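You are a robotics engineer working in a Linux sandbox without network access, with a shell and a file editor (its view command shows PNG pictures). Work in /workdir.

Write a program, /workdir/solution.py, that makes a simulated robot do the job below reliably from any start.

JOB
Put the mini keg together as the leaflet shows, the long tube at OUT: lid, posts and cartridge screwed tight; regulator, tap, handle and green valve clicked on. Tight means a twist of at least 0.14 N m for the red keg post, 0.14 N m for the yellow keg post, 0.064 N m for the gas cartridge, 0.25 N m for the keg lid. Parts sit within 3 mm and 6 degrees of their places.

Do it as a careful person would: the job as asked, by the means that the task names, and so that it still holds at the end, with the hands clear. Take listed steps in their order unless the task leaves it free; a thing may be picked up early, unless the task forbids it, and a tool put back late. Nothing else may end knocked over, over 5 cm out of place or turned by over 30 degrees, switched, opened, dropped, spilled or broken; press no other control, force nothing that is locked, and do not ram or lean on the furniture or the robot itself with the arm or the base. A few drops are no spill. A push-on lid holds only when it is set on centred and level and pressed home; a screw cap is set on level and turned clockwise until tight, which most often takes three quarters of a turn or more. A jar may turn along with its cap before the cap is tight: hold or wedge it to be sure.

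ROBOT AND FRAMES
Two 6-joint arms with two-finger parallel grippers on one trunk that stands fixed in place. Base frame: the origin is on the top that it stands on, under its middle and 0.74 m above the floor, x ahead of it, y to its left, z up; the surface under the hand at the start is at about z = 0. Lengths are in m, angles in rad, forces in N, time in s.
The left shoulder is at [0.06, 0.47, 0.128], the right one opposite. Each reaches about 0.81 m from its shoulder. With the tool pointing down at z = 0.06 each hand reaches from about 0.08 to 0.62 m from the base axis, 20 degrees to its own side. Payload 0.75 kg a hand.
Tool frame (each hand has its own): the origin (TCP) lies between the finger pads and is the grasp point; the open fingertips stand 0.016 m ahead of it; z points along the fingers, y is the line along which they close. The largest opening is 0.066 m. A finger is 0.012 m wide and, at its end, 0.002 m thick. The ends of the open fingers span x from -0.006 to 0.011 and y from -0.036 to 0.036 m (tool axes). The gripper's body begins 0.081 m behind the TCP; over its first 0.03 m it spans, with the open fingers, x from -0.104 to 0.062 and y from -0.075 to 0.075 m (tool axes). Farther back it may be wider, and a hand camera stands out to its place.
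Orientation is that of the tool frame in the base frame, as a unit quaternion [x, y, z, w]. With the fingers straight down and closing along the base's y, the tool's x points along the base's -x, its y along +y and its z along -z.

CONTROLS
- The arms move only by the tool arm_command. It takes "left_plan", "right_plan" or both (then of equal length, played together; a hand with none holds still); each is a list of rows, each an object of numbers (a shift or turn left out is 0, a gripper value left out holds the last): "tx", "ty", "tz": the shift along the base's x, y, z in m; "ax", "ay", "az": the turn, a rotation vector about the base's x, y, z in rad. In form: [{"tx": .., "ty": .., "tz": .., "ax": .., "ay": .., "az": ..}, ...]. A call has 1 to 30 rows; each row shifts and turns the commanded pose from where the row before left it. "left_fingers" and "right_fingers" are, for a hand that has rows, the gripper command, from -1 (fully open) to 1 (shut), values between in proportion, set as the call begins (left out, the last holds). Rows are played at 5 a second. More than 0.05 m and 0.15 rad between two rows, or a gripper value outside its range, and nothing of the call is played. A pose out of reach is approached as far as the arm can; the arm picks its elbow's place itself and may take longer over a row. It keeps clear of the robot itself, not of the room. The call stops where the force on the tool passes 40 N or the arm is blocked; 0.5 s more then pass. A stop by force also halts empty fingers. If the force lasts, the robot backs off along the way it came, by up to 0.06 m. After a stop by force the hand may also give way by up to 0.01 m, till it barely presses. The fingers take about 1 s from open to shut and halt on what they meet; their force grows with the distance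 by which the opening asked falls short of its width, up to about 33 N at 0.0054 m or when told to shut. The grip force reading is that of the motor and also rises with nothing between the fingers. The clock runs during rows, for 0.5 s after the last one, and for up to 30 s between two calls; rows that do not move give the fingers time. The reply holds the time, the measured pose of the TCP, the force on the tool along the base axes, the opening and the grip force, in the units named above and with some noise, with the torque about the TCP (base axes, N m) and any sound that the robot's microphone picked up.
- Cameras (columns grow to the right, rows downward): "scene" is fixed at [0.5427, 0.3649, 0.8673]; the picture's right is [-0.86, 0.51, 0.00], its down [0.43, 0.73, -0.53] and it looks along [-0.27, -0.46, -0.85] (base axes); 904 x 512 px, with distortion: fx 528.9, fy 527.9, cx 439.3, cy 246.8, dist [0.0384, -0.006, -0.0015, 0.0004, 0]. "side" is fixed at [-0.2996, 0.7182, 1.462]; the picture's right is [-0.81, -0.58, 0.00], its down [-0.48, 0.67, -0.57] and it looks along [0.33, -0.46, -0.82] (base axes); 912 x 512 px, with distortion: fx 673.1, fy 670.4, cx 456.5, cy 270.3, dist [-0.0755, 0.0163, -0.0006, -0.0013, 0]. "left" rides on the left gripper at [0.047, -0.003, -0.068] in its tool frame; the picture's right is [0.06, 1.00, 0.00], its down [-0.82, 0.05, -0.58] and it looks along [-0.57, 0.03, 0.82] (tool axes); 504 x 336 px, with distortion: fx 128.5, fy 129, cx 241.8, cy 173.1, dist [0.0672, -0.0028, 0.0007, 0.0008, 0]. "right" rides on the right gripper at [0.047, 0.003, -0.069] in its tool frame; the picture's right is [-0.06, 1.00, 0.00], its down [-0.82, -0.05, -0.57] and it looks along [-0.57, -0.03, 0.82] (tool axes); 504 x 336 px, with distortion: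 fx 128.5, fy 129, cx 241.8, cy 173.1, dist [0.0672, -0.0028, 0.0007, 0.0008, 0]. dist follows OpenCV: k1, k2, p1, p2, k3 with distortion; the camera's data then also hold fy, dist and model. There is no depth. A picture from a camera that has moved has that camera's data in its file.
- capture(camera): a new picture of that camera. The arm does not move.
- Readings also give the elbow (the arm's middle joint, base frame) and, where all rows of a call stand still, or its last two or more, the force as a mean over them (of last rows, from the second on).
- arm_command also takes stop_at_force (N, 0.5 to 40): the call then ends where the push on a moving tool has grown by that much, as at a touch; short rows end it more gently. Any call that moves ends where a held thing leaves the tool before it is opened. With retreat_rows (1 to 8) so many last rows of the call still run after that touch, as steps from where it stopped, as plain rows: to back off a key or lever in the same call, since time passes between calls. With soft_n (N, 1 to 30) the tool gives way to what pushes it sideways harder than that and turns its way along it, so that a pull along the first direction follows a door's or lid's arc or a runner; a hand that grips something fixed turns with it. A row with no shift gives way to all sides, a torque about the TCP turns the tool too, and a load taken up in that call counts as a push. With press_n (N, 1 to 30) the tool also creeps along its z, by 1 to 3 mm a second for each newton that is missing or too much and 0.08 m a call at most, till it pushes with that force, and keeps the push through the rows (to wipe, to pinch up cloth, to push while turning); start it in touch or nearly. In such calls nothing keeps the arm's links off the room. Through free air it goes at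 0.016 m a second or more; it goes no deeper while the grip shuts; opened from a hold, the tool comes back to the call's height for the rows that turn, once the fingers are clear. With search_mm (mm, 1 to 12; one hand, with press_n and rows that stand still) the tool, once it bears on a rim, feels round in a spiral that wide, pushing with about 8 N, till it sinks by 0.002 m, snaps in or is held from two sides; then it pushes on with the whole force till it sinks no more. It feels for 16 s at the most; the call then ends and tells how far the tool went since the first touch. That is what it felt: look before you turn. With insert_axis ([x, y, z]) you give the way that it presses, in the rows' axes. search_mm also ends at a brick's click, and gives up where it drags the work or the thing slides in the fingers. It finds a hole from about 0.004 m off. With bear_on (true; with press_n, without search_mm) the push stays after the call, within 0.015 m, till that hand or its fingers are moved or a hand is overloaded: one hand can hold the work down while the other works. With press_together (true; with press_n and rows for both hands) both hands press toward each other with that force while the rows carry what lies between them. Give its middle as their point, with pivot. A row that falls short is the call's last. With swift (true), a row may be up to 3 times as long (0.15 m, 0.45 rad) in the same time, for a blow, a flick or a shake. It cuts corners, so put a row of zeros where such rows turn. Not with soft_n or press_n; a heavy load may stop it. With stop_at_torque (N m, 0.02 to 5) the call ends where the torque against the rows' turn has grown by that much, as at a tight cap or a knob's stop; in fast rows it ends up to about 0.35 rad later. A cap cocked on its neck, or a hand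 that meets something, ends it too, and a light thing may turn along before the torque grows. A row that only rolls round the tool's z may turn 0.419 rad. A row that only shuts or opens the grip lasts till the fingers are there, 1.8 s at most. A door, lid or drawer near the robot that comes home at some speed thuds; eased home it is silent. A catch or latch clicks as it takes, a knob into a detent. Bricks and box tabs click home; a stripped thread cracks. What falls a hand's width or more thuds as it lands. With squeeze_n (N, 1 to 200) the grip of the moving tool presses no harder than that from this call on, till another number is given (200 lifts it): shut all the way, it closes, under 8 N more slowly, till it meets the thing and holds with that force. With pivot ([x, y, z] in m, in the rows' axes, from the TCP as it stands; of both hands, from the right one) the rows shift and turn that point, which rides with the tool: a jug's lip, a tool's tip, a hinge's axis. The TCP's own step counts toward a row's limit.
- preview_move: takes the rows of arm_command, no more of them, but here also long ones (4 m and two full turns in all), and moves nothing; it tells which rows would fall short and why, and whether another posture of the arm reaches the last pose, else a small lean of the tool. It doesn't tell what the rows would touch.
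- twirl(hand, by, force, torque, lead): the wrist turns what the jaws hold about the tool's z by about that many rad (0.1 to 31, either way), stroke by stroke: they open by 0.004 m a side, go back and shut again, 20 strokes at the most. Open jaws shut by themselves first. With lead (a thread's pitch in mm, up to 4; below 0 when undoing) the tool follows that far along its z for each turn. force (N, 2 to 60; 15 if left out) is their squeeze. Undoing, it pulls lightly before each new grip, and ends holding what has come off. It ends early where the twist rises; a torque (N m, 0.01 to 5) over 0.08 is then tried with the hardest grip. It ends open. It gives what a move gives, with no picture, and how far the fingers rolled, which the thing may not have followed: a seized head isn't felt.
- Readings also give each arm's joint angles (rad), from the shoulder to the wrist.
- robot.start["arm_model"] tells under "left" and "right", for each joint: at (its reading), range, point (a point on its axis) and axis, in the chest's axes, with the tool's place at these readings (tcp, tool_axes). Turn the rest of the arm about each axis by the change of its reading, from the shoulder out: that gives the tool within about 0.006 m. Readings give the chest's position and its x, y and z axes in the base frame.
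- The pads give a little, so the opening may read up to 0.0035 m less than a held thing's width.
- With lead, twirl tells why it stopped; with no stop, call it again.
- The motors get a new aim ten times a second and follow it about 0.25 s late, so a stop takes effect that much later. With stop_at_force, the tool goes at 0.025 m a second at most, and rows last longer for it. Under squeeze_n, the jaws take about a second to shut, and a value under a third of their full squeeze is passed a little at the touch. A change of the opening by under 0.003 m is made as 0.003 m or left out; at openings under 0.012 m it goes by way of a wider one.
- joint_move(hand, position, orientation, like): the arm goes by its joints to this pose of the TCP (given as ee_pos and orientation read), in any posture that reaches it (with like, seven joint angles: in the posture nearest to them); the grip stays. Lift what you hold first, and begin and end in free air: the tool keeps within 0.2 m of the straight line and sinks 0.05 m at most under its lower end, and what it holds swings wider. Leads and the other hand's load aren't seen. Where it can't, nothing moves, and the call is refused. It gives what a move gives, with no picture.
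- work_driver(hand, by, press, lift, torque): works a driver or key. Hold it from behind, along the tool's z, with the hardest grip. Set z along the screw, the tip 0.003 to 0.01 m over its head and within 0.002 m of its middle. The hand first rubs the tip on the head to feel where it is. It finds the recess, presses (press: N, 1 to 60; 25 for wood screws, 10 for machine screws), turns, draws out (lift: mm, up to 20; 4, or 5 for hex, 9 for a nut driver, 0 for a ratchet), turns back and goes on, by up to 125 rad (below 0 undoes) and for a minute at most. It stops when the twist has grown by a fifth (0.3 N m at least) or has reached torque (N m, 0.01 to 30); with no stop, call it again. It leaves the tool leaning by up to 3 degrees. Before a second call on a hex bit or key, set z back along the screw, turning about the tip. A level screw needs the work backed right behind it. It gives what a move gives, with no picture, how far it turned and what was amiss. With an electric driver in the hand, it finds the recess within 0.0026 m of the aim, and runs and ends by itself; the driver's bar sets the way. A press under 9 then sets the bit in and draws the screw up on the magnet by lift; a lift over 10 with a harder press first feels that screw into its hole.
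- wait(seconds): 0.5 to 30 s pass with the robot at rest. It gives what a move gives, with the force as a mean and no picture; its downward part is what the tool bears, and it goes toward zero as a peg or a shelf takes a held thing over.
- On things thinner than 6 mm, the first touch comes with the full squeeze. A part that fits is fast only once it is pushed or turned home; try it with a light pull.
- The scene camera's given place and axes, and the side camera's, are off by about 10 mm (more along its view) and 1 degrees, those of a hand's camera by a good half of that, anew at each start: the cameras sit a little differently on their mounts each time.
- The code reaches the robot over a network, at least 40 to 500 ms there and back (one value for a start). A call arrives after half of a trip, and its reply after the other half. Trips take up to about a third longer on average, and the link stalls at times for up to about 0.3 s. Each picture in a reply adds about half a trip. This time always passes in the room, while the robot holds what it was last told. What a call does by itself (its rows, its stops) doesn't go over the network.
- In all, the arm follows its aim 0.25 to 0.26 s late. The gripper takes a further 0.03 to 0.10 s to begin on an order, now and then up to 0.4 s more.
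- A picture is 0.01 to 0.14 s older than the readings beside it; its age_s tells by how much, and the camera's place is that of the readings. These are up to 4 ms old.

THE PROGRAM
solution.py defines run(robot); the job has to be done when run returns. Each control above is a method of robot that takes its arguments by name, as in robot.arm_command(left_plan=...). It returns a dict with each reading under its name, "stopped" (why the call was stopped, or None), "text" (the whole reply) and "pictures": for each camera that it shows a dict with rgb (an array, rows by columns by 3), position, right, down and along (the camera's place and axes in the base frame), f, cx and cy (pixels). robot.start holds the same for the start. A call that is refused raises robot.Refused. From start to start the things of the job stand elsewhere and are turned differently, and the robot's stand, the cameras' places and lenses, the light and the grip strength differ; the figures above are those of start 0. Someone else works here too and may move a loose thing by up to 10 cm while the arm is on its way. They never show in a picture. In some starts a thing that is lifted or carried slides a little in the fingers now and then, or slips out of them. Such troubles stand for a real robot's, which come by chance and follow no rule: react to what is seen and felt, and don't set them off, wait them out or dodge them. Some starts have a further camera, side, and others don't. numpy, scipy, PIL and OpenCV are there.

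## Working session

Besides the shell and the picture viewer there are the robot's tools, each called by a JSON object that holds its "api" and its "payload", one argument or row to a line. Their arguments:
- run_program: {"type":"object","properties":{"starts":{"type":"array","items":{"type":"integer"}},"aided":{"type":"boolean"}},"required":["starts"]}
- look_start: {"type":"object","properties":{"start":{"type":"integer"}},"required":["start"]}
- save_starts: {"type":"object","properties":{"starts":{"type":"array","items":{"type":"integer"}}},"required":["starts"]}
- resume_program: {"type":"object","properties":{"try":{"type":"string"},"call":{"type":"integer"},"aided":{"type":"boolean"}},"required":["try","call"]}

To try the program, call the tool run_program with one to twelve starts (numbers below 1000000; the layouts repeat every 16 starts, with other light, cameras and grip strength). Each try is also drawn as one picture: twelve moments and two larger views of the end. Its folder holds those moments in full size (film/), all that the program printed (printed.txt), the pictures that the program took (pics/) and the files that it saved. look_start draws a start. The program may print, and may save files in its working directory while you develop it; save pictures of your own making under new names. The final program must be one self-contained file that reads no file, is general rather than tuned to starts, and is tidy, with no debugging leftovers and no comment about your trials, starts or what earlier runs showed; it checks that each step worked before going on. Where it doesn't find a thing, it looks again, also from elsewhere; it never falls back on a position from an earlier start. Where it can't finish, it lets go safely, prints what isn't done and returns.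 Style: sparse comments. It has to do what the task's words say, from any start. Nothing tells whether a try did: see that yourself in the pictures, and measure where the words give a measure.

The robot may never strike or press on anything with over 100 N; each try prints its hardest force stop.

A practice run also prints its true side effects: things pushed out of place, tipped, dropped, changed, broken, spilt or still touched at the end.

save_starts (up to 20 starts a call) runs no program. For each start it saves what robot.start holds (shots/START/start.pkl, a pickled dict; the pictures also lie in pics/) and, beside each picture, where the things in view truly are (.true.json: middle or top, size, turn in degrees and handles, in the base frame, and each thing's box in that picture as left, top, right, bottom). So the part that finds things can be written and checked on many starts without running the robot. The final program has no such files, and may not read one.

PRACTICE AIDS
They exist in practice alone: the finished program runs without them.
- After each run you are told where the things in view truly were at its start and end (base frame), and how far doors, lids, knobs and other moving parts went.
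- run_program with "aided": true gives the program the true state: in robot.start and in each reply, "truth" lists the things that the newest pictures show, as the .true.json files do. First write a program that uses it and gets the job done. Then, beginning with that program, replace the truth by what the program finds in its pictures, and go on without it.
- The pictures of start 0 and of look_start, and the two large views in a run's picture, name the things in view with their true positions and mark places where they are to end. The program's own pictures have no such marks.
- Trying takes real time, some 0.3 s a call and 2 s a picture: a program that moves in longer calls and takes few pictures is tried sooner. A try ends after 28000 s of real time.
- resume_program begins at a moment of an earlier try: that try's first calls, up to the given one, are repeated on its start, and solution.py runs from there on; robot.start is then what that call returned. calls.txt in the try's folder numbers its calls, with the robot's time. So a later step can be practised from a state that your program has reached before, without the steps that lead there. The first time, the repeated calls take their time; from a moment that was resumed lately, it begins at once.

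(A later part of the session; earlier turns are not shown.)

```bash
cd /workdir; cat src/20_hand.py src/30_kinds.py
```

```text
# ---------------------------------------------------------------- the robot's shape

UPPER_ARM, FOREARM, HAND = np.array([0.05955, 0., 0.3]), 0.3, 0.1997
TOOL = np.array([[0., 0., 1.], [0., 1., 0.], [-1., 0., 0.]])
JOINT_LOW = np.array([-1.2, -1.3, 0.42, -2.9, 0.28, -2.93])
JOINT_HIGH = np.array([1.2, 1.1, 2.75, 2.9, 2.05, 2.93])
WIDE = 0.066
TIP = np.array([3., 0., 16.]) * MM

# One finger in tool axes (mm), y counted from its own tip: edges in sight, then cross-sections
# (z, least and most x, least and most y).
FINGER_EDGES = [((-1.28, 0.21, 16.), (7.23, 0.22, 16.), 5),
                ((8.24, 1.46, 16.34), (18.85, 25., -37.54), 14),
                ((-26.39, 6.92, -52.23), (-1.53, 0.2, 16.01), 16),
                ((18.35, 7.22, -52.42), (10.09, 6.05, -43.53), 4),
                ((-19.58, 8.04, -72.), (-19.17, 7.86, -60.), 4)]
FINGER_CUTS = np.array([(16, -1.5, 8, 0.2, 2), (-37.5, -21, 19, 5.4, 25), (-43, -23, 24.5, 6, 27),
                        (-52, -27, 24.5, 7, 28), (-58, -24, 22, 7.5, 28), (-81, -20, 18.5, 8, 28)])
# Balls (x, y, z, radius in mm) that cover the rail, the motor and both camera housings.
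BODY_BALLS = np.array(
    [(0, y, -95, 18) for y in range(-60, 61, 20)] + [(0, 0, z, 36) for z in (-125, -160, -195)]
    + [(50, 0, -76, 15), (46, 0, -94, 13), (28, 0, -104, 14), (-45, 0, -135, 20)]
    + [(x, y, z, 18) for x, z in ((-74, -102), (-92, -104), (-92, -128)) for y in (-10, 10)]) * MM


def finger_corners(heights):
    z = np.array(heights, float)
    x0, x1, y0, y1 = (np.interp(-z, -FINGER_CUTS[:, 0], c) for c in FINGER_CUTS.T[1:])
    return np.vstack([np.stack([x, y, z], 1) for x in (x0, (x0 + x1) / 2, x1) for y in (y0, y1)]) * MM


def both_fingers(points, opening):
    one = points + [0, opening / 2, 0]
    return np.vstack([one, one * [1, -1, 1]])


def hand_balls(opening):
    points = both_fingers(finger_corners((16, 10, 2, -8, -20, -37, -52, -70)), opening)
    return np.vstack([np.c_[points, np.zeros(len(points))], BODY_BALLS])


def finger_edges(opening):
    P = np.vstack([np.linspace(a, b, n + 2)[1:-1] for a, b, n in FINGER_EDGES]) * MM
    t = np.vstack([np.tile(unit(np.subtract(b, a)), (n, 1)) for a, b, n in FINGER_EDGES])
    return both_fingers(P, opening), np.vstack([t, t * [-1, 1, -1]])


def mask_fingers(picture, tool, opening):
    picture.free[:] = 1
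    for heights in (np.linspace(16, -52, 18), np.linspace(-37, -72, 12)):
        for points in np.split(both_fingers(finger_corners(heights), opening), 2):
            uv = picture.project(carry(tool, points)).round().astype(np.int32)
            cv2.fillConvexPoly(picture.free, cv2.convexHull(uv), 0)
    picture.free = cv2.erode(picture.free, np.ones((5, 5), np.uint8))


def find_mount(picture, mount, opening):
    """Where the camera truly sits on the hand, from where it sees the fingers."""
    P, t = finger_edges(opening)

    def edges(picture, T):
        keep = picture.shows(picture.project(carry(T, P)))
        return carry(T, P[keep]), t[keep] @ T[:3, :3].T

    picture.pose = mount
    steps = grid(span(12, 2), span(12, 2), span(20, 2)) * MM @ mount[:3, :3].T
    uv, normal = edge_normals(picture, P + steps[:, None], t)
    score = (np.minimum(picture.slope(uv, normal, -1), 0.4) * picture.shows(uv)).mean(1)
    fits = [Fit([picture], edges, frame(p=step), TIP, np.repeat([5 * MM, 0.015], 3),
                (6, 4, 3, 2, 1.5), slack=(0, 0), sign=-1) for step in steps[np.argsort(-score)[:3]]]
    best = max(fits, key=lambda fit: fit.score)
    return inverse(best.pose) @ mount, best.score


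def chain(q):
    """Tool frame, elbow and wrist, seen from the shoulder."""
    upper = turn(Z, q[..., 0]) @ turn(Y, q[..., 1])
    fore = upper @ turn(Y, q[..., 2] - np.pi / 2)
    hand = fore @ turn(X, q[..., 3]) @ turn(Y, q[..., 4]) @ turn(X, q[..., 5])
    elbow = upper @ UPPER_ARM
    wrist = elbow + fore[..., 0] * FOREARM
    return frame(hand @ TOOL, wrist + hand[..., 0] * HAND), elbow, wrist


def unchain(T):
    """Joint angles for tool frames seen from the shoulder; nan where out of reach."""
    w = T[..., :3, 3] - T[..., :3, 2] * HAND
    upper, bend, d = norm(UPPER_ARM), np.arctan2(UPPER_ARM[0], UPPER_ARM[2]), norm(w)
    with np.errstate(invalid='ignore'):
        lift = np.arccos((upper ** 2 + d * d - FOREARM ** 2) / (2 * upper * d))
        fold = np.arccos((upper ** 2 + FOREARM ** 2 - d * d) / (2 * upper * FOREARM))
    waist = np.arctan2(w[..., 1], w[..., 0])
    shoulder = np.arctan2(norm(w[..., :2]), w[..., 2]) - lift - bend
    elbow = np.pi - fold + bend
    fore = turn(Z, waist) @ turn(Y, shoulder + elbow - np.pi / 2)
    M = np.swapaxes(fore, -1, -2) @ T[..., :3, :3] @ TOOL.T
    return np.stack([waist, shoulder, elbow, np.arctan2(M[..., 1, 0], -M[..., 2, 0]),
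                     np.arccos(np.clip(M[..., 0, 0], -1, 1)),
                     np.arctan2(M[..., 0, 1], M[..., 0, 2])], -1)


def jacobian(q, point=np.zeros(3)):
    """How a point of the tool shifts, and how the tool turns, with each joint."""
    T, *moved = chain(q + np.vstack([np.zeros(6), 1e-5 * np.eye(6)]))[0]
    return np.array([difference(T, M, carry(T, point)) for M in moved]).T / 1e-5


def weight_moments(q):
    """The arm's own weight as a moment on the shoulder and on the elbow (N m)."""
    T, elbow, wrist = chain(q)
    out = turn(Z, q[..., 0])[..., 0]
    e, w, z = ((v * out).sum(-1) for v in (elbow, wrist, T[..., :3, 2]))
    on_elbow = 14.4 * (w - e) + 0.67 * z
    return np.stack([on_elbow + 25.2 * e, on_elbow], -1)


def tool_frame(point, heading, tilt=0.):
    """The tool at a point with its camera's side facing heading; tilt leans the hand that way."""
    return frame(turn(Z, heading) @ turn(Y, tilt) @ np.diag([1., -1., -1.]), point)
# ---------------------------------------------------------------- the things of the job

class Solid:
    """A box, or a cylinder along its z, that the arms keep clear of."""

    def __init__(self, place, half, round=False, bore=-1.):
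        self.place, self.half, self.round, self.bore = place, np.array(half), round, bore

    def distance(self, points, T=np.eye(4)):
        P = np.abs(carry(inverse(T @ self.place), points))
        a, b, c = (P[..., k] - self.half[k] for k in range(3))
        if self.round:
            radius = np.hypot(P[..., 0], P[..., 1])
            a, b = radius - self.half[0], self.bore - radius
        outside = np.sqrt(sum(np.maximum(d, 0) ** 2 for d in (a, b, c)))
        return outside + np.minimum(np.maximum(np.maximum(a, b), c), 0)


def drum(radius, z0, z1, place=np.eye(4)):
    half = np.array([radius, radius, (z1 - z0) / 2]) * MM
    return Solid(place @ shift(z=(z0 + z1) / 2 * MM), half, round=True)


def box(low, high, place=np.eye(4)):
    low, high = np.array(low) * MM, np.array(high) * MM
    return Solid(place @ frame(p=(low + high) / 2), (high - low) / 2)


def rod(start, end, radius, colour, soft=()):
    length = norm(np.subtract(end, start))
    return Lathe([(0, 0), (radius, 0), (radius, length), (0, length)], colour,
                 frame(bend(UP, np.subtract(end, start)), np.array(start) * MM), soft)


def filling(body):
    """Cylinders that fill the outside of a turned body."""
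    return [drum(max(a[0], b[0]), a[1], b[1], body.place)
            for a, b in zip(body.v / MM, body.v[1:] / MM) if b[1] > a[1]]


class Kind:
    """The shape of a thing: bodies give its edges, solids its bulk."""

    def __init__(self, name, bodies, solids, middle=(0, 0, 0), rests=(np.eye(4),)):
        self.name, self.bodies, self.solids, self.rests = name, bodies, solids, rests
        self.middle = np.array(middle) * MM


class Part(Kind):
    """A part, upright on z = 0 as it is to sit. lies: the (tilt, roll) pairs, in degrees, in
    which it rests; grips: (height, width, the hand's shift along its y) of its grips, in mm."""

    def __init__(self, name, bodies, lies, grips, squeeze=200.):
        self.squeeze = squeeze
        self.skin = np.vstack([body.corners() for body in bodies])
        self.height = self.skin[:, 2].max()
        self.grips = np.array(grips) * MM
        turns = [turn(Y, tilt * DEG) @ turn(Z, roll * DEG) for tilt, roll in lies]
        axis_middle = UP * self.height / 2
        rests = [frame(R, -(R @ axis_middle) * [1, 1, 0] - UP * (self.skin @ R[2]).min()) for R in turns]
        super().__init__(name, bodies, sum(map(filling, bodies), []), axis_middle / MM, rests)
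        step = np.sqrt(self.height * np.ptp(self.skin[:, 0])) / 4.5
        self.coats = [(body.colour, *body.surface(step / (1 + (body.colour == 'steel'))))
                      for body in bodies]
        self.round = all(np.array_equal(body.place, np.eye(4)) for body in bodies)


class Thing:
    def __init__(self, kind, pose):
        self.kind, self.pose = kind, pose

    @property
    def middle(self):
        return carry(self.pose, self.kind.middle)

    def distance(self, points):
        return np.min([s.distance(points, self.pose) for s in self.kind.solids], axis=0)


def obstacle(name, *solids):
    return Thing(Kind(name, [], solids), np.eye(4))


def tube(name, length):
    profile = [(0, 0), (3.8, 0), (3.8, length - 2), (7, length - 2), (7, length), (3, length), (3, 5)]
    shaft, flange = Lathe(profile[:3], 'mirror', soft=(2,)), Lathe(profile[2:], 'steel', soft=(0, 4))
    return Part(name, [shaft, flange], [(0, 0), (90 - 183 / length, 0)], [(length - 1, 14, 0), (length - 17, 7.6, 0)])


def post(name, colour):
    profile = [(0, 13), (8.2, 13), (8.2, 0), (12.9, 0), (12.9, 14.2), (8.7, 14.2), (8.7, 32.8), (3, 32.8),
               (3, 20)]
    return Part(name, [Lathe(profile, colour, soft=(1, 8))], [(0, 0), (90, 0), (180, 0)],
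                [(9, 25.8, 0), (25, 17.4, 0)])


def coupler(colour):
    return Lathe([(0, 17), (9.4, 17), (9.4, 0), (15, 0), (15, 17.5), (12.5, 17.5), (12.5, 31), (0, 31)],
                 colour, soft=(1,))


def block(name, x, y, z, holes):
    rims = [Lines(ring(r, 8, z) + [along, 0, 0]) for along, r in holes]
    kind = Kind(name, [Block(x, y, z), *rims], [box((-x / 2, -y / 2, 0), (x / 2, y / 2, z))], (0, 0, z))
    kind.holes = [shift(along * MM, 0, 4 * MM) for along, _ in holes]
    return kind


DECK, PORT_X, PORT_TOP, NECK_TOP = 114., 58., 124., 126.
LABEL = np.array([47.5, -34., DECK])
PORT = [(7, DECK), (7, PORT_TOP), (4.7, PORT_TOP), (4.7, 90)]
KEG = Kind('keg', [
    Lathe([(0, 0), (87.6, 0), (87.6, 12), (86, 12), (86, 109.6), (82.2, DECK), (18.2, DECK),
           (18.2, NECK_TOP), (16.2, NECK_TOP), (16.2, 60)], soft=(2, 3, 9)),
    *(Lathe(PORT, place=shift(side * PORT_X * MM), soft=(3,)) for side in (-1, 1)),
    *(rectangle(*LABEL * [side, 1, 1], 12.2, 7) for side in (-1, 1))],
    [drum(88, 0, 14), drum(86, 0, DECK), drum(18, 0, NECK_TOP),
     *(drum(7, 0, PORT_TOP, shift(side * PORT_X * MM)) for side in (-1, 1))], (0, 0, DECK))
KEG_BULK = Lathe([(0, 0), (90, 0), (90, DECK), (0, DECK)])

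LEAN = frame(turn(Y, 30 * DEG))
LEAFLET = Kind('leaflet', [Lines(carry(LEAN, np.array(
    [(0, -210, 310), (0, -210, 0), (0, 210, 0), (0, 210, 310)])), closed=False)],
    [box((0, -212, 0), (120, 212, 315), LEAN)])

GASKET = Part('gasket', [Lathe([(20.2, 0), (27, 0), (27, 6), (20.2, 6), (20.2, 0)], 'orange', soft=(4,))],
              [(0, 0)], [(4.5, 7.6, 23.2), (4.5, 7.6, -23.2)], 15.)
GASKET.solids[0].bore = 20.2 * MM
LID = Part('lid', [Lathe([(19.5, 0), (26.8, 0), (26.8, 14)], 'mirror', soft=(2,)),
                   Lathe([(26.8, 14), (5, 14), (5, 8)], 'steel', soft=(2,))],
           [(0, 0)], [(9, 53.6, 0)])
VALVE = Part('green valve', [Lathe([(0, 0), (4.6, 0), (4.6, 6), (8.7, 6), (8.7, 20.8), (7.5, 22), (0, 22)],
                                   'green', soft=(5,))], [(0, 0), (90, 0), (180, 0)], [(16, 17.4, 0)])
SHORT_TUBE, LONG_TUBE = tube('short tube', 36), tube('long tube', 106)
POPPET = Part('poppet', [Lathe([(0, 0), (2.7, 0), (2.7, 6), (5, 6), (5, 17)], 'mirror', soft=(2, 4)),
                         Lathe([(5, 17), (5, 19), (3, 22), (3, 25), (0, 25)], 'steel', soft=(0, 2))],
              [(0, 0), (90, 0)], [(15, 10, 0)])
RED_POST, YELLOW_POST = post('red post', 'red'), post('yellow post', 'yellow')
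REGULATOR = Part('regulator', [
    coupler('steel'), Lathe([(9.6, 31), (9.6, 40), (4.8, 40), (4.8, 32), (0, 32)], 'steel', soft=(3,)),
    rod((0, -12, 34), (0, -22, 34), 13.2, 'black')], [(0, 0), (99, 6), (99, 174)], [(11, 30, 0), (26, 25, 0), (27, 34.5, -4.75), (27, 34.5, 4.75)])
TAP = Part('tap', [
    coupler('black'), rod((0, 0, 31), (0, 0, 41), 2.8, 'steel', (1,)),
    rod((0, -12, 24), (0, -35.5, 24), 2.7, 'steel', (1, 2)), rod((0, -35.5, 24), (0, -47, 11.5), 2.7, 'steel', (1,))],
    [(0, 0), (98, -14), (98, 194)], [(11, 30, 0), (26, 25, 0)])
HANDLE = Part('handle', [Lathe([(0, 9), (4, 9), (4, 0), (9.6, 0), (9.6, 10), (12, 44), (9, 50), (0, 50)],
                               'brown', soft=(1,))], [(0, 0), (87, 0)], [(40, 23.6, 0)])
CARTRIDGE = Part('cartridge', [Lathe([(0, 0), (4, 0), (4, 8), (8.9, 18.3), (8.9, 56), (4.8, 64), (0, 64)],
                                     'gold', soft=(2, 3, 4))], [(0, 0), (90, 0)], [(36, 17.8, 0), (50, 17.8, 0)])
BLOCKS = [block('tube block', 150, 60, 22, [(-54, 4.5), (-18, 4.5), (18, 3.2), (54, 3.2)]),
          block('cartridge block', 50, 50, 30, [(0, 9.5)]), block('valve block', 44, 44, 16, [(0, 5)])]
TUBE_BLOCK, CARTRIDGE_BLOCK, VALVE_BLOCK = BLOCKS
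PARTS = [GASKET, LID, VALVE, SHORT_TUBE, LONG_TUBE, POPPET, POPPET, RED_POST, YELLOW_POST, REGULATOR, TAP,
         HANDLE, CARTRIDGE]
```

```bash
cd /workdir; cat src/40_arm.py
```

```text
# ---------------------------------------------------------------- moving

DEBUG = 1
SAG = np.array([0., -2.2, -2., 0., 0., 0.]) * 1e-3
FRICTION = np.array([2., 1.3, 1.4, 2., 2., 2.]) * 1e-3
FINE_SHARE = np.array([2., 1.5, 2.5, 12., 12., 12.]) * 1e-3
FINE_GAIN = np.array([1., 2., 1.2, 0.9, 0.9, 0.9])
ROW_SHIFT, ROW_TURN = 0.048, 0.145
JOINT_COST = np.array([2.5, 2.5, 2., 1., 1.2, 0.8])


class Stopped(Trouble):
    """The robot ended a move by itself."""


def usable(q, spare=0.):
    with np.errstate(invalid='ignore'):
        inside = ((q > JOINT_LOW + spare) & (q < JOINT_HIGH - spare)).all(-1)
        return inside & (q[..., 4] < 1.94 + 0.11 * np.cos(q[..., 5]) - spare)


def effort(a, b):
    return norm((a - b) * JOINT_COST)


class Arm:
    def __init__(self, world, side):
        self.world, self.side = world, side
        start = world.reading
        model = start['arm_model'][side]
        axes = np.array(model['axis'])
        self.signs = np.array([1, 1, 1, -1, 1, -1]) if axes[0, 2] < 0 else np.ones(6)
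        self.signs[0] = np.sign(axes[0, 2])
        self.shoulder = np.round(np.add(model['point'][1], start['chest position']), 3)
        self.facing = -np.sign(self.shoulder[1]) * 0.7
        self.aim = self.nominal(self.angles(model['at']))
        self.told_mount = inverse(self.aim) @ Picture(start['pictures'][side]).pose
        self.seen_mount = self.told_mount
        self.errors = np.zeros(17)
        self.trim = np.zeros((2, 6))
        self.aim_known = False
        self.load = self.grip = None

    def read(self, name):
        return np.array(self.world.reading[f'{self.side}_{name}'])

    def angles(self, reading):
        return np.delete(reading, 2) * self.signs

    @property
    def q(self):
        """The joint angles, sharpened by the finer reading of the tool's position."""
        q = self.angles(self.read('joint angles'))
        J = jacobian(q)[:3]
        miss = self.read('ee_pos') - self.nominal(q)[:3, 3]
        return q + J.T @ np.linalg.solve(J @ J.T + 0.02 * np.eye(3), miss)

    @property
    def opening(self):
        return float(self.read('opening'))

    @property
    def pose(self):
        return self.tool(self.q)

    def nominal(self, q):
        return frame(p=self.shoulder) @ chain(q)[0]

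    # errors: joint offsets (6), give under the arm's weight (2), base shift (3), camera mount (6)

    def bent(self, q, errors):
        give = np.zeros(np.shape(q))
        give[..., 1:3] = weight_moments(q) * errors[6:8]
        return errors[:6] + give

    def tool(self, q, errors=None):
        errors = self.errors if errors is None else errors
        return frame(p=self.shoulder + errors[8:11]) @ chain(q + self.bent(q, errors))[0]

    def mount(self, errors=None):
        return nudged(self.seen_mount, (self.errors if errors is None else errors)[11:], TIP)

    def solve(self, T):
        true = unchain(frame(p=-self.shoulder - self.errors[8:11]) @ T)
        return true - self.bent(true - self.errors[:6], self.errors)

    def reaches(self, q, spare=0.):
        return usable(q - self.facing * np.eye(6)[0], spare)

    def look(self):
        data = self.world.call('capture', camera=self.side)['pictures'][self.side]
        picture = Picture(data)
        picture.arm, picture.q, picture.opening = self, self.q, self.opening
        self.place_camera(picture)
        mask_fingers(picture, picture.tool, picture.opening)
        return picture

    def place_camera(self, picture):
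        picture.tool = self.tool(picture.q)
        picture.pose = picture.tool @ self.mount()

    def lead(self, q, sense):
        """How far the motors' aim has to run ahead of joints that move this way."""
        loads = np.r_[1, weight_moments(q), 1, 1, 1]
        trim = (self.trim[0] * (1 - sense) + self.trim[1] * (1 + sense)) / 2
        return (SAG + FRICTION * sense) * loads + np.eye(6)[1] * 2e-3 * sense + trim

    def send(self, aims, opening=None, **options):
        """Plays tool frames as rows; returns why the robot stopped, if it did."""
        rows = []
        for T in aims:
            step = difference(self.aim, T, self.aim[:3, 3])
            count = int(max(norm(step[:3]) / ROW_SHIFT, norm(step[3:]) / ROW_TURN)) + 1
            rows += [dict(zip(('tx', 'ty', 'tz', 'ax', 'ay', 'az'), (step / count).tolist()))] * count
            self.aim = T
        if opening is not None:
            options[f'{self.side}_fingers'] = float(np.clip(1 - 2 * opening / WIDE, -1, 1))
        for first in range(0, len(rows), 30):
            reply = self.world.call('arm_command', **{f'{self.side}_plan': rows[first:first + 30]},
                                    **options)
            if reply['stopped']:
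                self.aim, self.aim_known = self.nominal(self.q), False
                return reply['stopped']
        return None

    def follow(self, path, rest=1, learn=0., play=2e-3, **options):
        """Goes through joint angles, a row each; learn is the share of the final miss to trim."""
        behind, aims = self.q, []
        for q in path:
            behind = np.clip(behind, q - play, q + play)
            sense = (q - behind) / play
            aims.append(q + self.lead(q, sense))
        stopped = self.send(self.nominal(np.array(aims + aims[-1:] * rest)), **options)
        if stopped and 'stop_at_force' not in options:
            raise Stopped(stopped)
        short = np.clip(path[-1] - self.q, -0.012, 0.012)
        self.trim += learn * short * np.array([(sense < -0.9) + 0.5 * (sense > 0.9),
                                               (sense > 0.9) + 0.5 * (sense < -0.9)])
        return stopped

    def line(self, start, goal, step=0.01, step_turn=0.08):
        """Tool frames along the straight way, without its start."""
        way = difference(start, goal, start[:3, 3])
        count = int(max(norm(way[:3]) / step, norm(way[3:]) / step_turn)) + 1
        return np.array([nudged(start, way * (k + 1) / count, start[:3, 3]) for k in range(count)])

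    def slide(self, goal, step=0.008, **options):
        path = self.solve(self.line(self.pose, goal, step))
        if not self.reaches(path, -0.1).all():
            raise Trouble('out of reach')
        return self.follow(np.vstack([path[:-1], (path[-2:].mean(0) + path[-1]) / 2, path[-1]]), **options)

    def fix_aim(self):
        """Makes the pose that the robot holds known again. The hand has to be in free air."""
        q = self.q
        T = self.nominal(q + self.lead(q, 0))
        v = rotvec(T[:3, :3])
        quaternion = np.r_[unit(v) * np.sin(norm(v) / 2), np.cos(norm(v) / 2)]
        try:
            self.world.call('joint_move', hand=self.side, position=T[:3, 3].tolist(),
                            orientation=quaternion.tolist(), like=self.read('joint angles').tolist())
        except self.world.robot.Refused:
            return
        self.aim, self.aim_known = T, True

    def travel(self, goal, rest=1, opening=None):
        """Goes to joint angles on a way that clears everything known, slowly where it is close."""
        if not self.aim_known and self.room(self.q) > 0.025:
            self.fix_aim()
        stops, path = self.route(self.q, goal, max(opening or 0, self.opening)), []
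        for a, b in zip(stops, stops[1:]):
            q = np.linspace(a, b, int(effort(a, b) / 0.1) + 3)
            T = self.tool(q)
            steps = np.array([difference(A, B, A[:3, 3]) for A, B in zip(T, T[1:])])
            pace = np.clip(self.room(q[1:]) + 0.002, 0.01, 0.03 if self.load else 0.044)
            rows = np.r_[0, np.cumsum(np.maximum((norm(steps[:, :3]) + 0.06 * norm(steps[:, 3:])) / pace,
                                                 norm(steps[:, 3:]) / 0.135))]
            times = np.r_[np.linspace(0, rows[-1], int(rows[-1]) + 2)[1:-1], max(rows[-1] - 0.2, 0), rows[-1]]
            path += list(a + (b - a) * np.interp(times, rows, np.linspace(0, 1, len(q)))[:, None])
        self.trim *= 0.5
        self.follow(path, rest, opening=opening)
        if rest and np.abs(self.q - goal).max() > 0.018:
            self.aim_known = False

    def route(self, start, goal, opening):
        """The shortest clear way over raised and random stops, checked lazily."""
        ends, dice = np.array([start, goal]), self.world.dice
        at_ends = self.room(ends, opening) - 2.5 * MM
        T = self.tool(ends)
        backed = [shift(z=up) @ T @ shift(z=-back) for up in (0, 0.03, 0.08, 0.15) for back in (0, 0.05)]
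        nodes = self.solve(np.vstack(backed[1:]))
        for margin, count in ((0.025, 0), (0.025, 40), (0.02, 150), (0.012, 150), (0.005, 300)):

            def spare(q):
                need = np.minimum((at_ends + 1.6 * margin * effort(q[:, None], ends)).min(1), margin)
                return self.room(q, opening) - need

            def clear(a, b):
                return spare(np.linspace(a, b, int(effort(a, b) / 0.05) + 3)).min() >= 0

            if not count and clear(start, goal):
                return ends
            mixed = start + (goal - start) * np.clip(dice.uniform(-0.5, 1.5, (count, 1)), 0, 1)
            noise = (dice.normal(size=(count, 6)) - np.eye(6)[1]) * dice.uniform(0.03, 0.45, (count, 1))
            tried = np.vstack([nodes, mixed + noise])
            tried = tried[self.reaches(tried)]
            stops = shortest_way(np.vstack([ends, tried[spare(tried) > 0]]), clear) if len(tried) else None
            if stops is not None:
                return stops
        raise Trouble('no clear way')

    def balls(self, q, opening=None):
        """Centres and radii of balls that cover the hand, the load and the links."""
        hand = hand_balls(self.opening if opening is None else opening)
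        _, elbow, wrist = chain(q + self.bent(q, self.errors))
        links = [wrist + (elbow - wrist) * k / 6 for k in range(1, 7)] + [elbow * 0.8, elbow * 0.6]
        centres = [carry(self.tool(q), hand[:, :3]), np.stack(links, -2) + self.shoulder]
        return np.concatenate(centres, -2), np.r_[hand[:, 3], np.full(len(links), 0.04)]

    def room(self, q, opening=None, ignore=()):
        """The least distance from the arm, and from what it holds, to anything else."""
        centres, radii = self.balls(q, opening)
        if self.load:
            skin = carry(self.tool(q) @ self.grip, self.load.kind.skin)
            centres, radii = np.concatenate([centres, skin], -2), np.r_[radii, np.zeros(skin.shape[-2])]
        return self.world.room(centres, radii, self, (self.load, *ignore))

    def settle(self, goal, point, within=0.5 * MM, height=1 * MM, tries=5):
        """Brings a point of the tool to where goal puts it, mostly with the light wrist joints."""
        weight = 2.5 / np.array([within, within, height, 0.02, 0.02, 0.04])
        for left in range(tries, -1, -1):
            miss = difference(self.pose, goal, carry(self.pose, point))
            note('   settle', miss * 1e3) if DEBUG > 1 else 0
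            if not left or norm(miss[:2]) < within and (np.abs(miss * weight) < 2.5).all():
                return miss
            J = jacobian(self.q, point) * weight[:, None]
            step = np.linalg.solve(J.T @ J + np.diag(1 / FINE_SHARE ** 2), J.T @ (weight * miss))
            aim = unchain(frame(p=-self.shoulder) @ self.aim)
            self.send([self.nominal(aim + step * FINE_GAIN)] * 2)

    def set_fingers(self, opening, squeeze=200.):
        self.send([self.aim], opening, squeeze_n=squeeze)

    def down(self):
        """The true vertical, in the axes of the commands."""
        q = self.q
        return unit(self.nominal(self.solve(shift(z=-MM) @ self.tool(q)))[:3, 3] - self.nominal(q)[:3, 3])

    def press(self, force, rows=1, **options):
        """Lets the robot push the tool straight down; returns its reply."""
        before = self.nominal(self.q)
        self.send([self.aim] * rows, press_n=force, insert_axis=self.down().tolist(), **options)
        self.aim = self.nominal(self.q + self.lead(self.q, 0))
        self.aim_known = False


def shortest_way(nodes, clear):
    """From nodes[0] to nodes[1] over links that pass clear()."""
    cost = effort(nodes[:, None], nodes) + 0.5
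    checked = set()
    for _ in range(150):
        total, came = cost[0].copy(), np.zeros(len(nodes), int)
        for _ in range(4):
            via = total[:, None] + cost
            better = via.min(0) < total
            came, total = np.where(better, via.argmin(0), came), np.minimum(total, via.min(0))
        if not np.isfinite(total[1]):
            return None
        way = [1]
        while way[0]:
            way.insert(0, came[way[0]])
        for a, b in zip(way, way[1:]):
            if (a, b) not in checked and not clear(nodes[a], nodes[b]):
                cost[a, b] = cost[b, a] = np.inf
                break
            checked.add((a, b))
        else:
            return nodes[way]
    return None


class World:
    """The robot and everything that it knows of."""

    def __init__(self, robot):
        self.robot, self.reading = robot, robot.start
        self.dice = np.random.default_rng(0)
        self.arms = [Arm(self, side) for side in ('right', 'left')]
        fixtures = [drum(50, 0, 60), drum(32, 0, 1000), box((690, -900, 0), (900, 900, 900)),
                    box((-300, -900, 0), (900, -640, 900))]
        for arm in self.arms:
            foot = frame(p=arm.shoulder * [1, 1, 0])
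            fixtures += [drum(112, 0, 22, foot), drum(65, 0, 150, foot)]
        self.things = [obstacle('stand and walls', *fixtures)]

    def call(self, control, **arguments):
        reply = getattr(self.robot, control)(**arguments)
        if 'clock' in reply:
            self.reading = reply
        return reply

    def other(self, arm):
        return self.arms[arm is self.arms[0]]

    def room(self, centres, radii, arm, ignore=(), table=True):
        least = np.minimum(centres[..., 2] - radii if table else 0.1, np.full(centres.shape[:-1], 0.1))
        flat = centres.reshape(-1, 3)
        low, high = flat.min(0), flat.max(0)
        for thing in self.things:
            for solid in thing.kind.solids if thing not in ignore else ():
                middle = carry(thing.pose, solid.place[:3, 3])
                if norm(middle - np.clip(middle, low, high)) < norm(solid.half) + 0.08:
                    least = np.minimum(least, solid.distance(centres, thing.pose) - radii)
        others, sizes = self.other(arm).balls(self.other(arm).q)
        for centre, size in zip(others[::4], sizes[::4]):
            if norm(centre - np.clip(centre, low, high)) < 0.2:
                least = np.minimum(least, norm(centres - centre) - radii - size - 0.04)
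        return least.min(-1)
```

```bash
cd /workdir; cat src/50_find.py src/55_parts.py src/60_survey.py
```

```text
# ---------------------------------------------------------------- finding things

WORK_LOW, WORK_HIGH = np.array([0.04, -0.58]), np.array([0.63, 0.335])
GAZE = unit(np.array([-0.27, 0., 1.]))


def peaks(score, count, apart):
    """Indices of the highest places of a map that lie apart by so many cells."""
    score, found = score.copy(), []
    for _ in range(count):
        i, j = np.unravel_index(score.argmax(), score.shape)
        found.append((i, j))
        score[max(i - apart, 0):i + apart + 1, max(j - apart, 0):j + apart + 1] = -np.inf
    return found


def disc_mean(image, inner, outer):
    r = norm(grid(span(outer, 1), span(outer, 1))).reshape(2 * round(outer) + 1, -1)
    kernel = ((r >= inner) & (r <= outer)).astype(np.float32)
    return cv2.filter2D(image.astype(np.float32), -1, kernel / kernel.sum())


def edges_of(kind, blockers=()):
    return lambda picture, T: edge_points(picture, kind.bodies, T, blockers)


def fit_keg(picture, T, reaches):
    return Fit([picture], edges_of(KEG), T, KEG.middle, np.repeat([0.01, 0.06], 3), reaches, slack=(0, 0))


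def spot_keg(picture):
    """The keg in a picture whose camera may be some degrees off: by its deck, neck and labels."""
    xs, ys = np.arange(0.05, 0.65, 0.003), np.arange(-0.5, 0.35, 0.003)
    cells = np.c_[grid(xs, ys), np.full(len(xs) * len(ys), DECK * MM)].reshape(len(xs), -1, 3)
    uv = picture.project(cells)
    light, red, yellow = np.moveaxis(sample(picture.tint(), uv), -1, 0)
    grey = ramp(red + yellow, -0.2, -0.4) * ramp(light, -0.8, -0.3) * picture.shows(uv)
    hole = np.clip(disc_mean(light, 9, 14) - disc_mean(light, 0, 3.5), 0, 1.2)
    score = disc_mean(grey, 9, 24) - disc_mean(grey, 32, 38) + hole * picture.shows(uv) * 0.6
    yaws, scales = grid(np.arange(72) * 5 * DEG, np.arange(0.85, 1.2, 0.05)).T
    marks = np.vstack([(ring(4, 5) + LABEL * [side, 1, 0]) for side in (-1, 1)]
                      + [ring(1.5, 5) + [side * PORT_X, 0, 0] for side in (-1, 1)]) * MM
    fits = []
    for cell in peaks(score, 3, 12):
        spots = cells[cell] + carry(spin(yaws), marks) * scales[:, None, None]
        seen = sample(picture.tint(), picture.project(spots)).reshape(-1, 4, 5, 3).mean(2)
        match = (np.minimum(seen[:, 0, 1], 0.3) * 3 + np.minimum(seen[:, 1, 2] - seen[:, 1, 1], 0.3)
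                 - seen[:, 2:, 0].mean(1) * 0.5)
        k = match.argmax()
        for scale, yaw in grid(scales[k] * np.array([0.94, 1, 1.06]), yaws[k] + np.array([-3, 3]) * DEG):
            deck = picture.eye + (cells[cell] - picture.eye) / scale
            fits.append(fit_keg(picture, frame(turn(Z, yaw), deck - KEG.middle), (8, 6, 4, 3, 2)))
    best = max(fits, key=lambda fit: fit.score)
    return max([fit_keg(picture, best.pose, (reach, 3, 2, 1.5)) for reach in (3, 6, 9)],
               key=lambda fit: fit.score)


def calibrate(arms, sights, keg):
    """Fits the arms' errors and the keg's place to (picture, fit) pairs of the keg."""
    doubt = np.r_[0.012, 0.02, 0.02, 0.05, 0.04, 0.07, 0.002, 0.002, [1.5 * MM] * 3,
                  [0.25 * MM] * 3, [0.003] * 3]
    doubt = np.r_[0.1, 0.1, 1., np.tile(doubt, len(arms))]
    seen = np.array([inverse(picture.pose) @ fit.alone for picture, fit in sights])
    angles = np.array([picture.q for picture, _ in sights])
    owner = np.array([arms.index(picture.arm) for picture, _ in sights])
    slack = np.diag(np.repeat([0.3 * MM, 0.003], 3) ** 2)
    roots = np.array([np.linalg.cholesky(np.linalg.inv(np.linalg.inv(fit.H + np.eye(6)) + slack)).T
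                      for _, fit in sights])
    start = keg.pose

    def placed(x):
        return shift(x[0], x[1]) @ start @ spin(x[2])

    def misses(x):
        T, out = placed(x), np.zeros((len(sights), 6))
        for k, arm in enumerate(arms):
            errors, own = x[3 + 17 * k:20 + 17 * k], np.flatnonzero(owner == k)
            for i, S in zip(own, arm.tool(angles[own], errors) @ arm.mount(errors) @ seen[own]):
                out[i] = roots[i] @ difference(T, S, carry(T, KEG.middle))
        return out

    x = np.concatenate([np.zeros(3)] + [arm.errors for arm in arms])
    for _ in range(8):
        miss = misses(x)
        weight = np.repeat(1 / np.sqrt(1 + (miss ** 2).sum(1) / 25), 6)
        J = np.stack([(misses(x + 1e-4 * d) - miss).ravel() / 1e-4 for d in np.diag(doubt)], 1)
        x = x - doubt * np.linalg.solve(J.T @ (J * weight[:, None]) + np.eye(len(x)),
                                        J.T @ (weight * miss.ravel()) + x / doubt)
    for k, arm in enumerate(arms):
        arm.errors = x[3 + 17 * k:20 + 17 * k]
    keg.pose = placed(x)
    return norm(misses(x))


def viewpoints(arm, point, distances, tilts, room=0.03, headings=18):
    """Joint angles and camera places from which the hand's camera looks at a point."""
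    heading, tilt, distance = grid(np.arange(headings) * 2 * np.pi / headings, np.array(tilts) * DEG, distances).T
    T = tool_frame(np.zeros(3), heading, tilt)
    eyes = point - T[:, :3, :3] @ GAZE * distance[:, None]
    T[:, :3, 3] = eyes - T[:, :3, :3] @ arm.mount()[:3, 3]
    q = arm.solve(T)
    keep = arm.reaches(q, 0.05)
    q, eyes = q[keep], eyes[keep]
    keep = arm.room(q) > room if len(q) else []
    return q[keep], eyes[keep]
# ---------------------------------------------------------------- telling the parts apart

CELL = 0.0025
VIEW_SLACK = (0.4 * MM, 0.003)


def likeness(colour, tint):
    """How well tints fit a material, from 0 to 1. A mirror shows the wood, but darker."""
    light, red, yellow = np.moveaxis(tint, -1, 0)
    warm, hue = red + yellow, red - 0.6 * yellow
    limits = {
        'steel': [(warm, -0.12, -0.35), (np.abs(hue), 0.25, 0.12), (light, -1.1, -0.6)],
        'black': [(light, -0.3, -0.8), (warm, 0.05, -0.2)],
        'mirror': [(light, 0, -0.3), (np.abs(hue), 0.15, 0.08)],
        'green': [(hue, -0.15, -0.4), (red, -0.15, -0.35)],
        'yellow': [(hue, -0.08, -0.25), (red, -0.45, -0.3)],
        'gold': [(hue, -0.03, -0.15), (red, -0.4, -0.25)],
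        'red': [(hue, 0.25, 0.45)],
        'orange': [(red, 0.08, 0.22), (hue, 0.02, 0.08), (hue, 0.55, 0.4)],
        'brown': [(hue, 0.03, 0.08), (hue, 0.35, 0.25), (light, 0.1, -0.2)]}
    return np.prod([ramp(*limit) for limit in limits[colour]], axis=0)


def blockers_of(things):
    return [(thing.kind.bodies, thing.pose) for thing in things if thing.kind.bodies]


def best_views(pictures, point, blockers, count):
    """The nearest pictures that show a point and its surroundings."""
    around = point + ring(0.012, 5)
    showing = [p for p in pictures if p.shows(p.project(around)).sum() > 3]
    showing.sort(key=lambda p: norm(p.eye - point))
    return list(itertools.islice((p for p in showing if hidden(p.eye, around, blockers).sum() < 2), count))


class Ground:
    """A patch of a level surface, and the pictures' views of it past the keg."""

    def __init__(self, pictures, low, high, level=0., keg=None):
        self.xs, self.ys = (np.arange(a, b, CELL) for a, b in zip(low, high))
        self.pictures, self.level, self.masks = pictures, level, []
        for picture in pictures:
            mask = picture.free.copy()
            if keg:
                uv = picture.project(carry(keg.pose, KEG.bodies[0].corners(24)))
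                cv2.fillConvexPoly(mask, cv2.convexHull(uv.round().astype(np.int32)), 0)
            self.masks.append(cv2.erode(mask, np.ones((3, 3), np.uint8), borderValue=0))

    def chart(self, height, measure):
        """The mean over the pictures of a measure of tint, at a height above each cell."""
        cells = grid(self.xs, self.ys, [self.level + height]).reshape(len(self.xs), -1, 3)
        total = weights = 0.
        for picture, mask in zip(self.pictures, self.masks):
            uv = picture.project(cells.astype(np.float32))
            weight = sample(mask, uv, cv2.INTER_NEAREST) / (norm(cells - picture.eye) / 0.3) ** 3
            total, weights = total + weight * measure(sample(picture.tint(), uv)), weights + weight
        return total / (weights + 0.15)

    def places(self, score, count, apart):
        return [np.array([self.xs[i], self.ys[j], self.level])
                for i, j in peaks(score, count, int(apart / CELL)) if score[i, j] > 0.08]


def colour_score(kind, poses, pictures, blockers):
    """For a stack of poses: how well the part's colours show on it, and not around it."""
    sums = np.zeros((4, len(poses)))
    for picture in pictures:
        for colour, points, normals in kind.coats:
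            P, N = carry(poses, points), normals @ np.swapaxes(poses[:, :3, :3], 1, 2)
            facing = (unit(picture.eye - P) * N).sum(-1) / (4 if colour == 'mirror' else 1)
            seen = ~hidden(picture.eye, P[len(P) // 2], blockers) / norm(picture.eye - P)
            ray = unit(P - picture.eye)
            side = N - ray * (N * ray).sum(-1, keepdims=True)
            for k, (where, weight) in enumerate(((P, np.maximum(facing, 0)),
                                                 (P + unit(side) * 0.005, (norm(side) > 0.9) * (colour != 'mirror')))):
                uv = picture.project(where)
                weight = weight * seen * picture.shows(uv)
                sums[2 * k] += (weight * likeness(colour, sample(picture.tint(), uv))).sum(1)
                sums[2 * k + 1] += weight.sum(1)
    return sums[0] / (sums[1] + 1) - 0.6 * sums[2] / (sums[3] + 1)


def fit_resting(kind, T, pictures, blockers, reaches=(3, 2, 1.5), loose=1.):
    upright = abs(T[2, 2]) > 0.95
    tilt = 0.004 if upright else 0.05 * loose
    doubt = np.array([0.006, 0.006, 0.002 * loose, tilt, tilt, 0.2])
    return Fit(pictures, edges_of(kind, blockers), T, kind.middle, doubt, reaches, slack=VIEW_SLACK)


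class Guess(Thing):
    """A part's likeliest pose near a place, for one way of resting."""

    def __init__(self, kind, rest, place, pictures, blockers):
        upright = kind.round and abs(rest[2, 2]) > 0.95
        reach = 0.004 if kind.round else 0.01
        x, y, yaw = grid(span(reach, reach / 2), span(reach, reach / 2),
                         [0] if upright else np.arange(24) * 15 * DEG).T
        poses = frame(p=place) @ shift(x, y) @ spin(yaw) @ rest
        views = best_views(pictures, carry(poses[len(poses) // 2], kind.middle), blockers, 4)
        self.kind, self.pose, self.score = kind, poses[0], 0.
        if not views:
            return
        colours = colour_score(kind, poses, views[:3], blockers)
        starts = [colours.argmax(), (colours - (np.cos(yaw - yaw[colours.argmax()]) > 0)).argmax()]
        for k in starts[:1 if upright else 2] if colours.max() > 0.15 else ():
            fit = fit_resting(kind, poses[k], views, blockers)
            colour = colour_score(kind, fit.pose[None], views, blockers)[0]
            score = np.sqrt(max(colour, 0) * fit.score) * (1 - 0.25 / len(views) ** 2)
            if score > self.score:
                self.pose, self.score, self.detail = fit.pose, score, (colour, fit.score)


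def guesses_for(kind, ground, blockers, count=3):
    colour, points, _ = max((c for c in kind.coats if c[0] != 'mirror'), key=lambda c: len(c[1]))
    found, charts = [], {}
    for rest in kind.rests:
        P = carry(rest, points)
        height = round(np.percentile(P[:, 2], 75) / 0.004) * 0.004
        if height not in charts:
            charts[height] = ground.chart(height, lambda tint: likeness(colour, tint))
        r = norm(P[:, :2] - P[:, :2].mean(0)) / CELL
        inner, outer = (r.min(), r.max()) if kind is GASKET else (0, np.percentile(r, 70))
        score = disc_mean(charts[height], inner, outer) - disc_mean(charts[height], r.max() + 1, r.max() + 4)
        found += [Guess(kind, rest, place, ground.pictures, blockers)
                  for place in ground.places(score, count + 3 * (colour == 'steel'), 0.015)]
    return found


def overlap(a, b):
    """Whether two things would lie in each other."""
    core = carry(a.pose, np.linspace(0.15, 0.85, 5)[:, None] * 2 * a.kind.middle)
    return a.kind is not GASKET and b.distance(core).min() < 2 * MM


def find_parts(kinds, ground, known, least=0.3):
    """The best fitting parts, as many of each kind as kinds holds, each in a place of its own."""
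    wanted, found, blockers = list(kinds), [], blockers_of(known)
    guesses = sum((guesses_for(kind, ground, blockers) for kind in dict.fromkeys(kinds)), [])
    ground.guesses = guesses
    for guess in sorted(guesses, key=lambda guess: -guess.score):
        others = found + [thing for thing in known if not hasattr(thing.kind, 'holes')]
        if guess.score > least and guess.kind in wanted and not any(
                overlap(guess, other) or other in found and overlap(other, guess) for other in others):
            wanted.remove(guess.kind)
            found.append(guess)
    return found


def edge_score(kind, poses, pictures):
    total, count = 0., 5.
    for picture in pictures:
        eye = carry(inverse(poses[0]), picture.eye)
        P, t = kind.bodies[0].outline(eye, max(norm(kind.solids[0].half) / 8, 0.006))
        uv, normal = edge_normals(picture, carry(poses, P), t @ np.swapaxes(poses[:, :3, :3], 1, 2))
        seen = picture.shows(uv)
        strength = np.max([picture.slope(uv + k * normal, normal) for k in (-1.5, 0, 1.5)], axis=0)
        total, count = total + (np.minimum(strength, 0.25) * seen).sum(1), count + seen.sum(1)
    return total / count


def fit_flat(kind, T, pictures, blockers, reaches=(4, 3, 2)):
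    doubt = np.array([0.01, 0.01, 0.002, 0.002, 0.002, 0.1])
    return Fit(pictures, edges_of(kind, blockers), T, kind.middle, doubt, reaches, slack=VIEW_SLACK)


def find_block(kind, ground, known, parts):
    """A block, by the edges of its top round a dark hole or a standing part."""
    light = ground.chart(kind.middle[2], lambda tint: np.clip(tint[..., 0], -1, 0.4))
    dark = disc_mean(light, 5, 7) - disc_mean(light, 0, 1) - 2 * np.abs(disc_mean(light, 5, 7) - 0.25)
    places = ground.places(dark + 0.5, 8, 0.02) + [p.pose[:3, 3] * [1, 1, 0] for p in parts if p.pose[2, 2] > 0.95]
    blockers, tried = blockers_of(known), []
    for place in places:
        views = best_views(ground.pictures, place + kind.middle, blockers, 4)
        turns = frame(p=place) @ spin(np.arange(120) * 3 * DEG)
        poses = np.vstack([turns @ shift(-hole[0, 3]) for hole in kind.holes[:2]])
        if views and not any(thing.distance(place + UP * 0.005) < 0 for thing in known):
            scores = edge_score(kind, poses, views)
            tried.append((scores.max(), poses[scores.argmax()], views))
    fits = [fit_flat(kind, T, views, blockers) for _, T, views in sorted(tried, key=lambda t: -t[0])[:3]]
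    best = max(fits, key=lambda fit: fit.score, default=None)
    if best:
        thing = Thing(kind, best.pose)
        thing.score = best.score
        return thing


def find_leaflet(pictures, keg):
    x, y, yaw = grid(np.arange(0.38, 0.64, 0.008), np.arange(-0.26, 0.1, 0.012), span(12, 4) * DEG).T
    poses = shift(x, y) @ spin(yaw)
    face = np.vstack([grid([0], span(200, 50), [12]), grid([0], [-198, 198], [60, 120])]) * MM
    beside = np.vstack([grid([-12], span(200, 50), [0]), grid([-5], [-235, 235], [0, 10])]) * MM
    score = 0.
    for picture in pictures:
        for points, sign in ((carry(LEAN, face), 1), (beside, -1)):
            uv = picture.project(carry(poses, points))
            white = likeness('steel', sample(picture.tint(), uv))
            score = score + sign * ((white - 0.5) * picture.shows(uv)).sum(1)
    T = poses[score.argmax()]
    return fit_flat(LEAFLET, T, pictures, blockers_of([keg]), (8, 5, 3, 2))
# ---------------------------------------------------------------- getting to know the scene

def home_angles(arm):
    return np.array([arm.facing * 0.25, -0.45, 1.75, 0., 1.55, 0.])


def park(arm):
    if effort(arm.q, home_angles(arm)) > 0.3:
        arm.travel(home_angles(arm), rest=0)


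def learn_mount(arm):
    for attempt in range(4):
        picture = arm.look()
        picture.free[:] = 1
        mount, score = find_mount(picture, arm.told_mount, arm.opening)
        if score > 0.7:
            arm.seen_mount = mount
            return
        arm.travel(home_angles(arm) + [0.3 * attempt * arm.facing, 0.2, -0.1, 0, 0, 0], rest=2)
    raise Trouble(f'the {arm.side} camera does not show its fingers')


def first_sight(arm, guesses):
    for x, y in guesses:
        q, _ = viewpoints(arm, np.array([x, y, DECK * MM]), (0.19, 0.22), range(-60, 31, 15))
        if len(q):
            arm.travel(q[np.argmin(effort(q, arm.q) + 4 * np.abs(q[:, 4] - 1.3))], rest=2)
            picture = arm.look()
            fit = spot_keg(picture)
            if fit.score > 0.35 and fit.count > 150:
                return picture, fit
    raise Trouble('the keg was not found')


def learn_arm(world, arm, sights, keg, count=10):
    """Looks at the keg from postures that lie far apart and fits the arm's errors to that."""
    arms = world.arms[:world.arms.index(arm) + 1]
    own = [sights[-1][0].q]
    calibrate(arms, sights, keg)
    for k in range(count):
        q, _ = viewpoints(arm, keg.middle, (0.14, 0.17, 0.21), range(-75, 46, 15))
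        novelty = effort(q[:, None], np.array(own)).min(1)
        arm.travel(q[np.argmax(np.minimum(novelty, 0.8 + 0.5 * k) - 0.25 * effort(q, arm.q))], rest=2)
        picture = arm.look()
        own.append(picture.q)
        fits = [fit_keg(picture, keg.pose, r) for r in ((8, 6, 4, 3, 2, 1.5), (4, 3, 2, 1.5))]
        fit = max(fits + [spot_keg(picture)] if k < 4 else fits, key=lambda fit: fit.score)
        if fit.score > 0.3:
            sights.append((picture, fit))
            calibrate(arms, sights, keg)
    for k, (picture, _) in enumerate(sights):
        picture.arm.place_camera(picture)
        sights[k] = picture, fit_keg(picture, keg.pose, (3, 2, 1.5))
    return calibrate(arms, sights, keg)


def flat_pose(T):
    return frame(turn(Z, np.arctan2(T[1, 0], T[0, 0])), T[:3, 3] * [1, 1, 0])


def get_ready(world):
    unknown = obstacle('unseen', box((0, -700, 0), (700, 700, 140)), box((480, -700, 0), (700, 700, 300)))
    world.things.append(unknown)
    for arm in world.arms:
        learn_mount(arm)
    park(world.arms[1])
    sights, keg = [], None
    for arm in world.arms:
        guesses = [keg.middle[:2]] * 2 if keg else [(0.3, -0.1), (0.3, -0.3), (0.3, 0.05)]
        sights.append(first_sight(arm, guesses))
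        if keg is None:
            keg = Thing(KEG, flat_pose(sights[0][1].pose))
            world.things.append(keg)
        miss = learn_arm(world, arm, sights, keg)
        print(arm.side, 'calib', np.median(miss).round(1), miss.max().round(1), len(miss), min(round(f.score, 2) for _, f in sights))
        park(arm)
    return keg, sights, unknown


def survey(world, keg, arms, low, high, most, enough=2.2, distances=(0.26, 0.3), room=0.03):
    """Pictures of a patch of the table, taken till every spot was seen well from several places."""
    spots = grid(np.arange(low[0], high[0], 0.025), np.arange(low[1], high[1], 0.025), [0.01])
    spots = spots[np.min([t.distance(spots) for t in world.things if t.kind.name != 'unseen'], axis=0) > 0.01]
    targets = grid(*(np.linspace(a, b, int((b - a) / 0.11) + 3)[1:-1] for a, b in zip(low, high)), [0])
    seen, pictures = np.zeros(len(spots)), []
    for arm in arms:
        lens = arm.look()
        q = np.vstack([viewpoints(arm, target, distances, (-20, 0, 20), room, headings=9)[0]
                       for target in targets])
        gains = []
        for lens.pose in arm.tool(q) @ arm.mount():
            way = spots - lens.eye
            behind = KEG_BULK.hit(carry(inverse(keg.pose), lens.eye), unit(way)) < norm(way)
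            gains.append((lens.shows(lens.project(spots)) & ~behind) * (0.3 / norm(way)) ** 2
                         * ramp(-unit(way)[:, 2], 0.6, 0.85))
        gains, taken = np.array(gains).reshape(-1, len(spots)), [arm.q + 9]
        own = norm(spots - arm.shoulder) < norm(spots - world.other(arm).shoulder) + 0.1
        for _ in range(most if len(q) else 0):
            want = np.maximum(enough - seen, 0) * (own | (arm is arms[-1]))
            fresh = ramp(effort(q[:, None], np.array(taken)).min(1), 0, 0.8)
            worth = np.minimum(gains, want) @ want * fresh
            k = np.argmax(worth / (2.5 + effort(q, arm.q)))
            if worth[k] < 6:
                break
            arm.travel(q[k], rest=2)
            pictures.append(arm.look())
            seen += gains[k]
            taken.append(q[k])
        park(arm)
    return pictures
```

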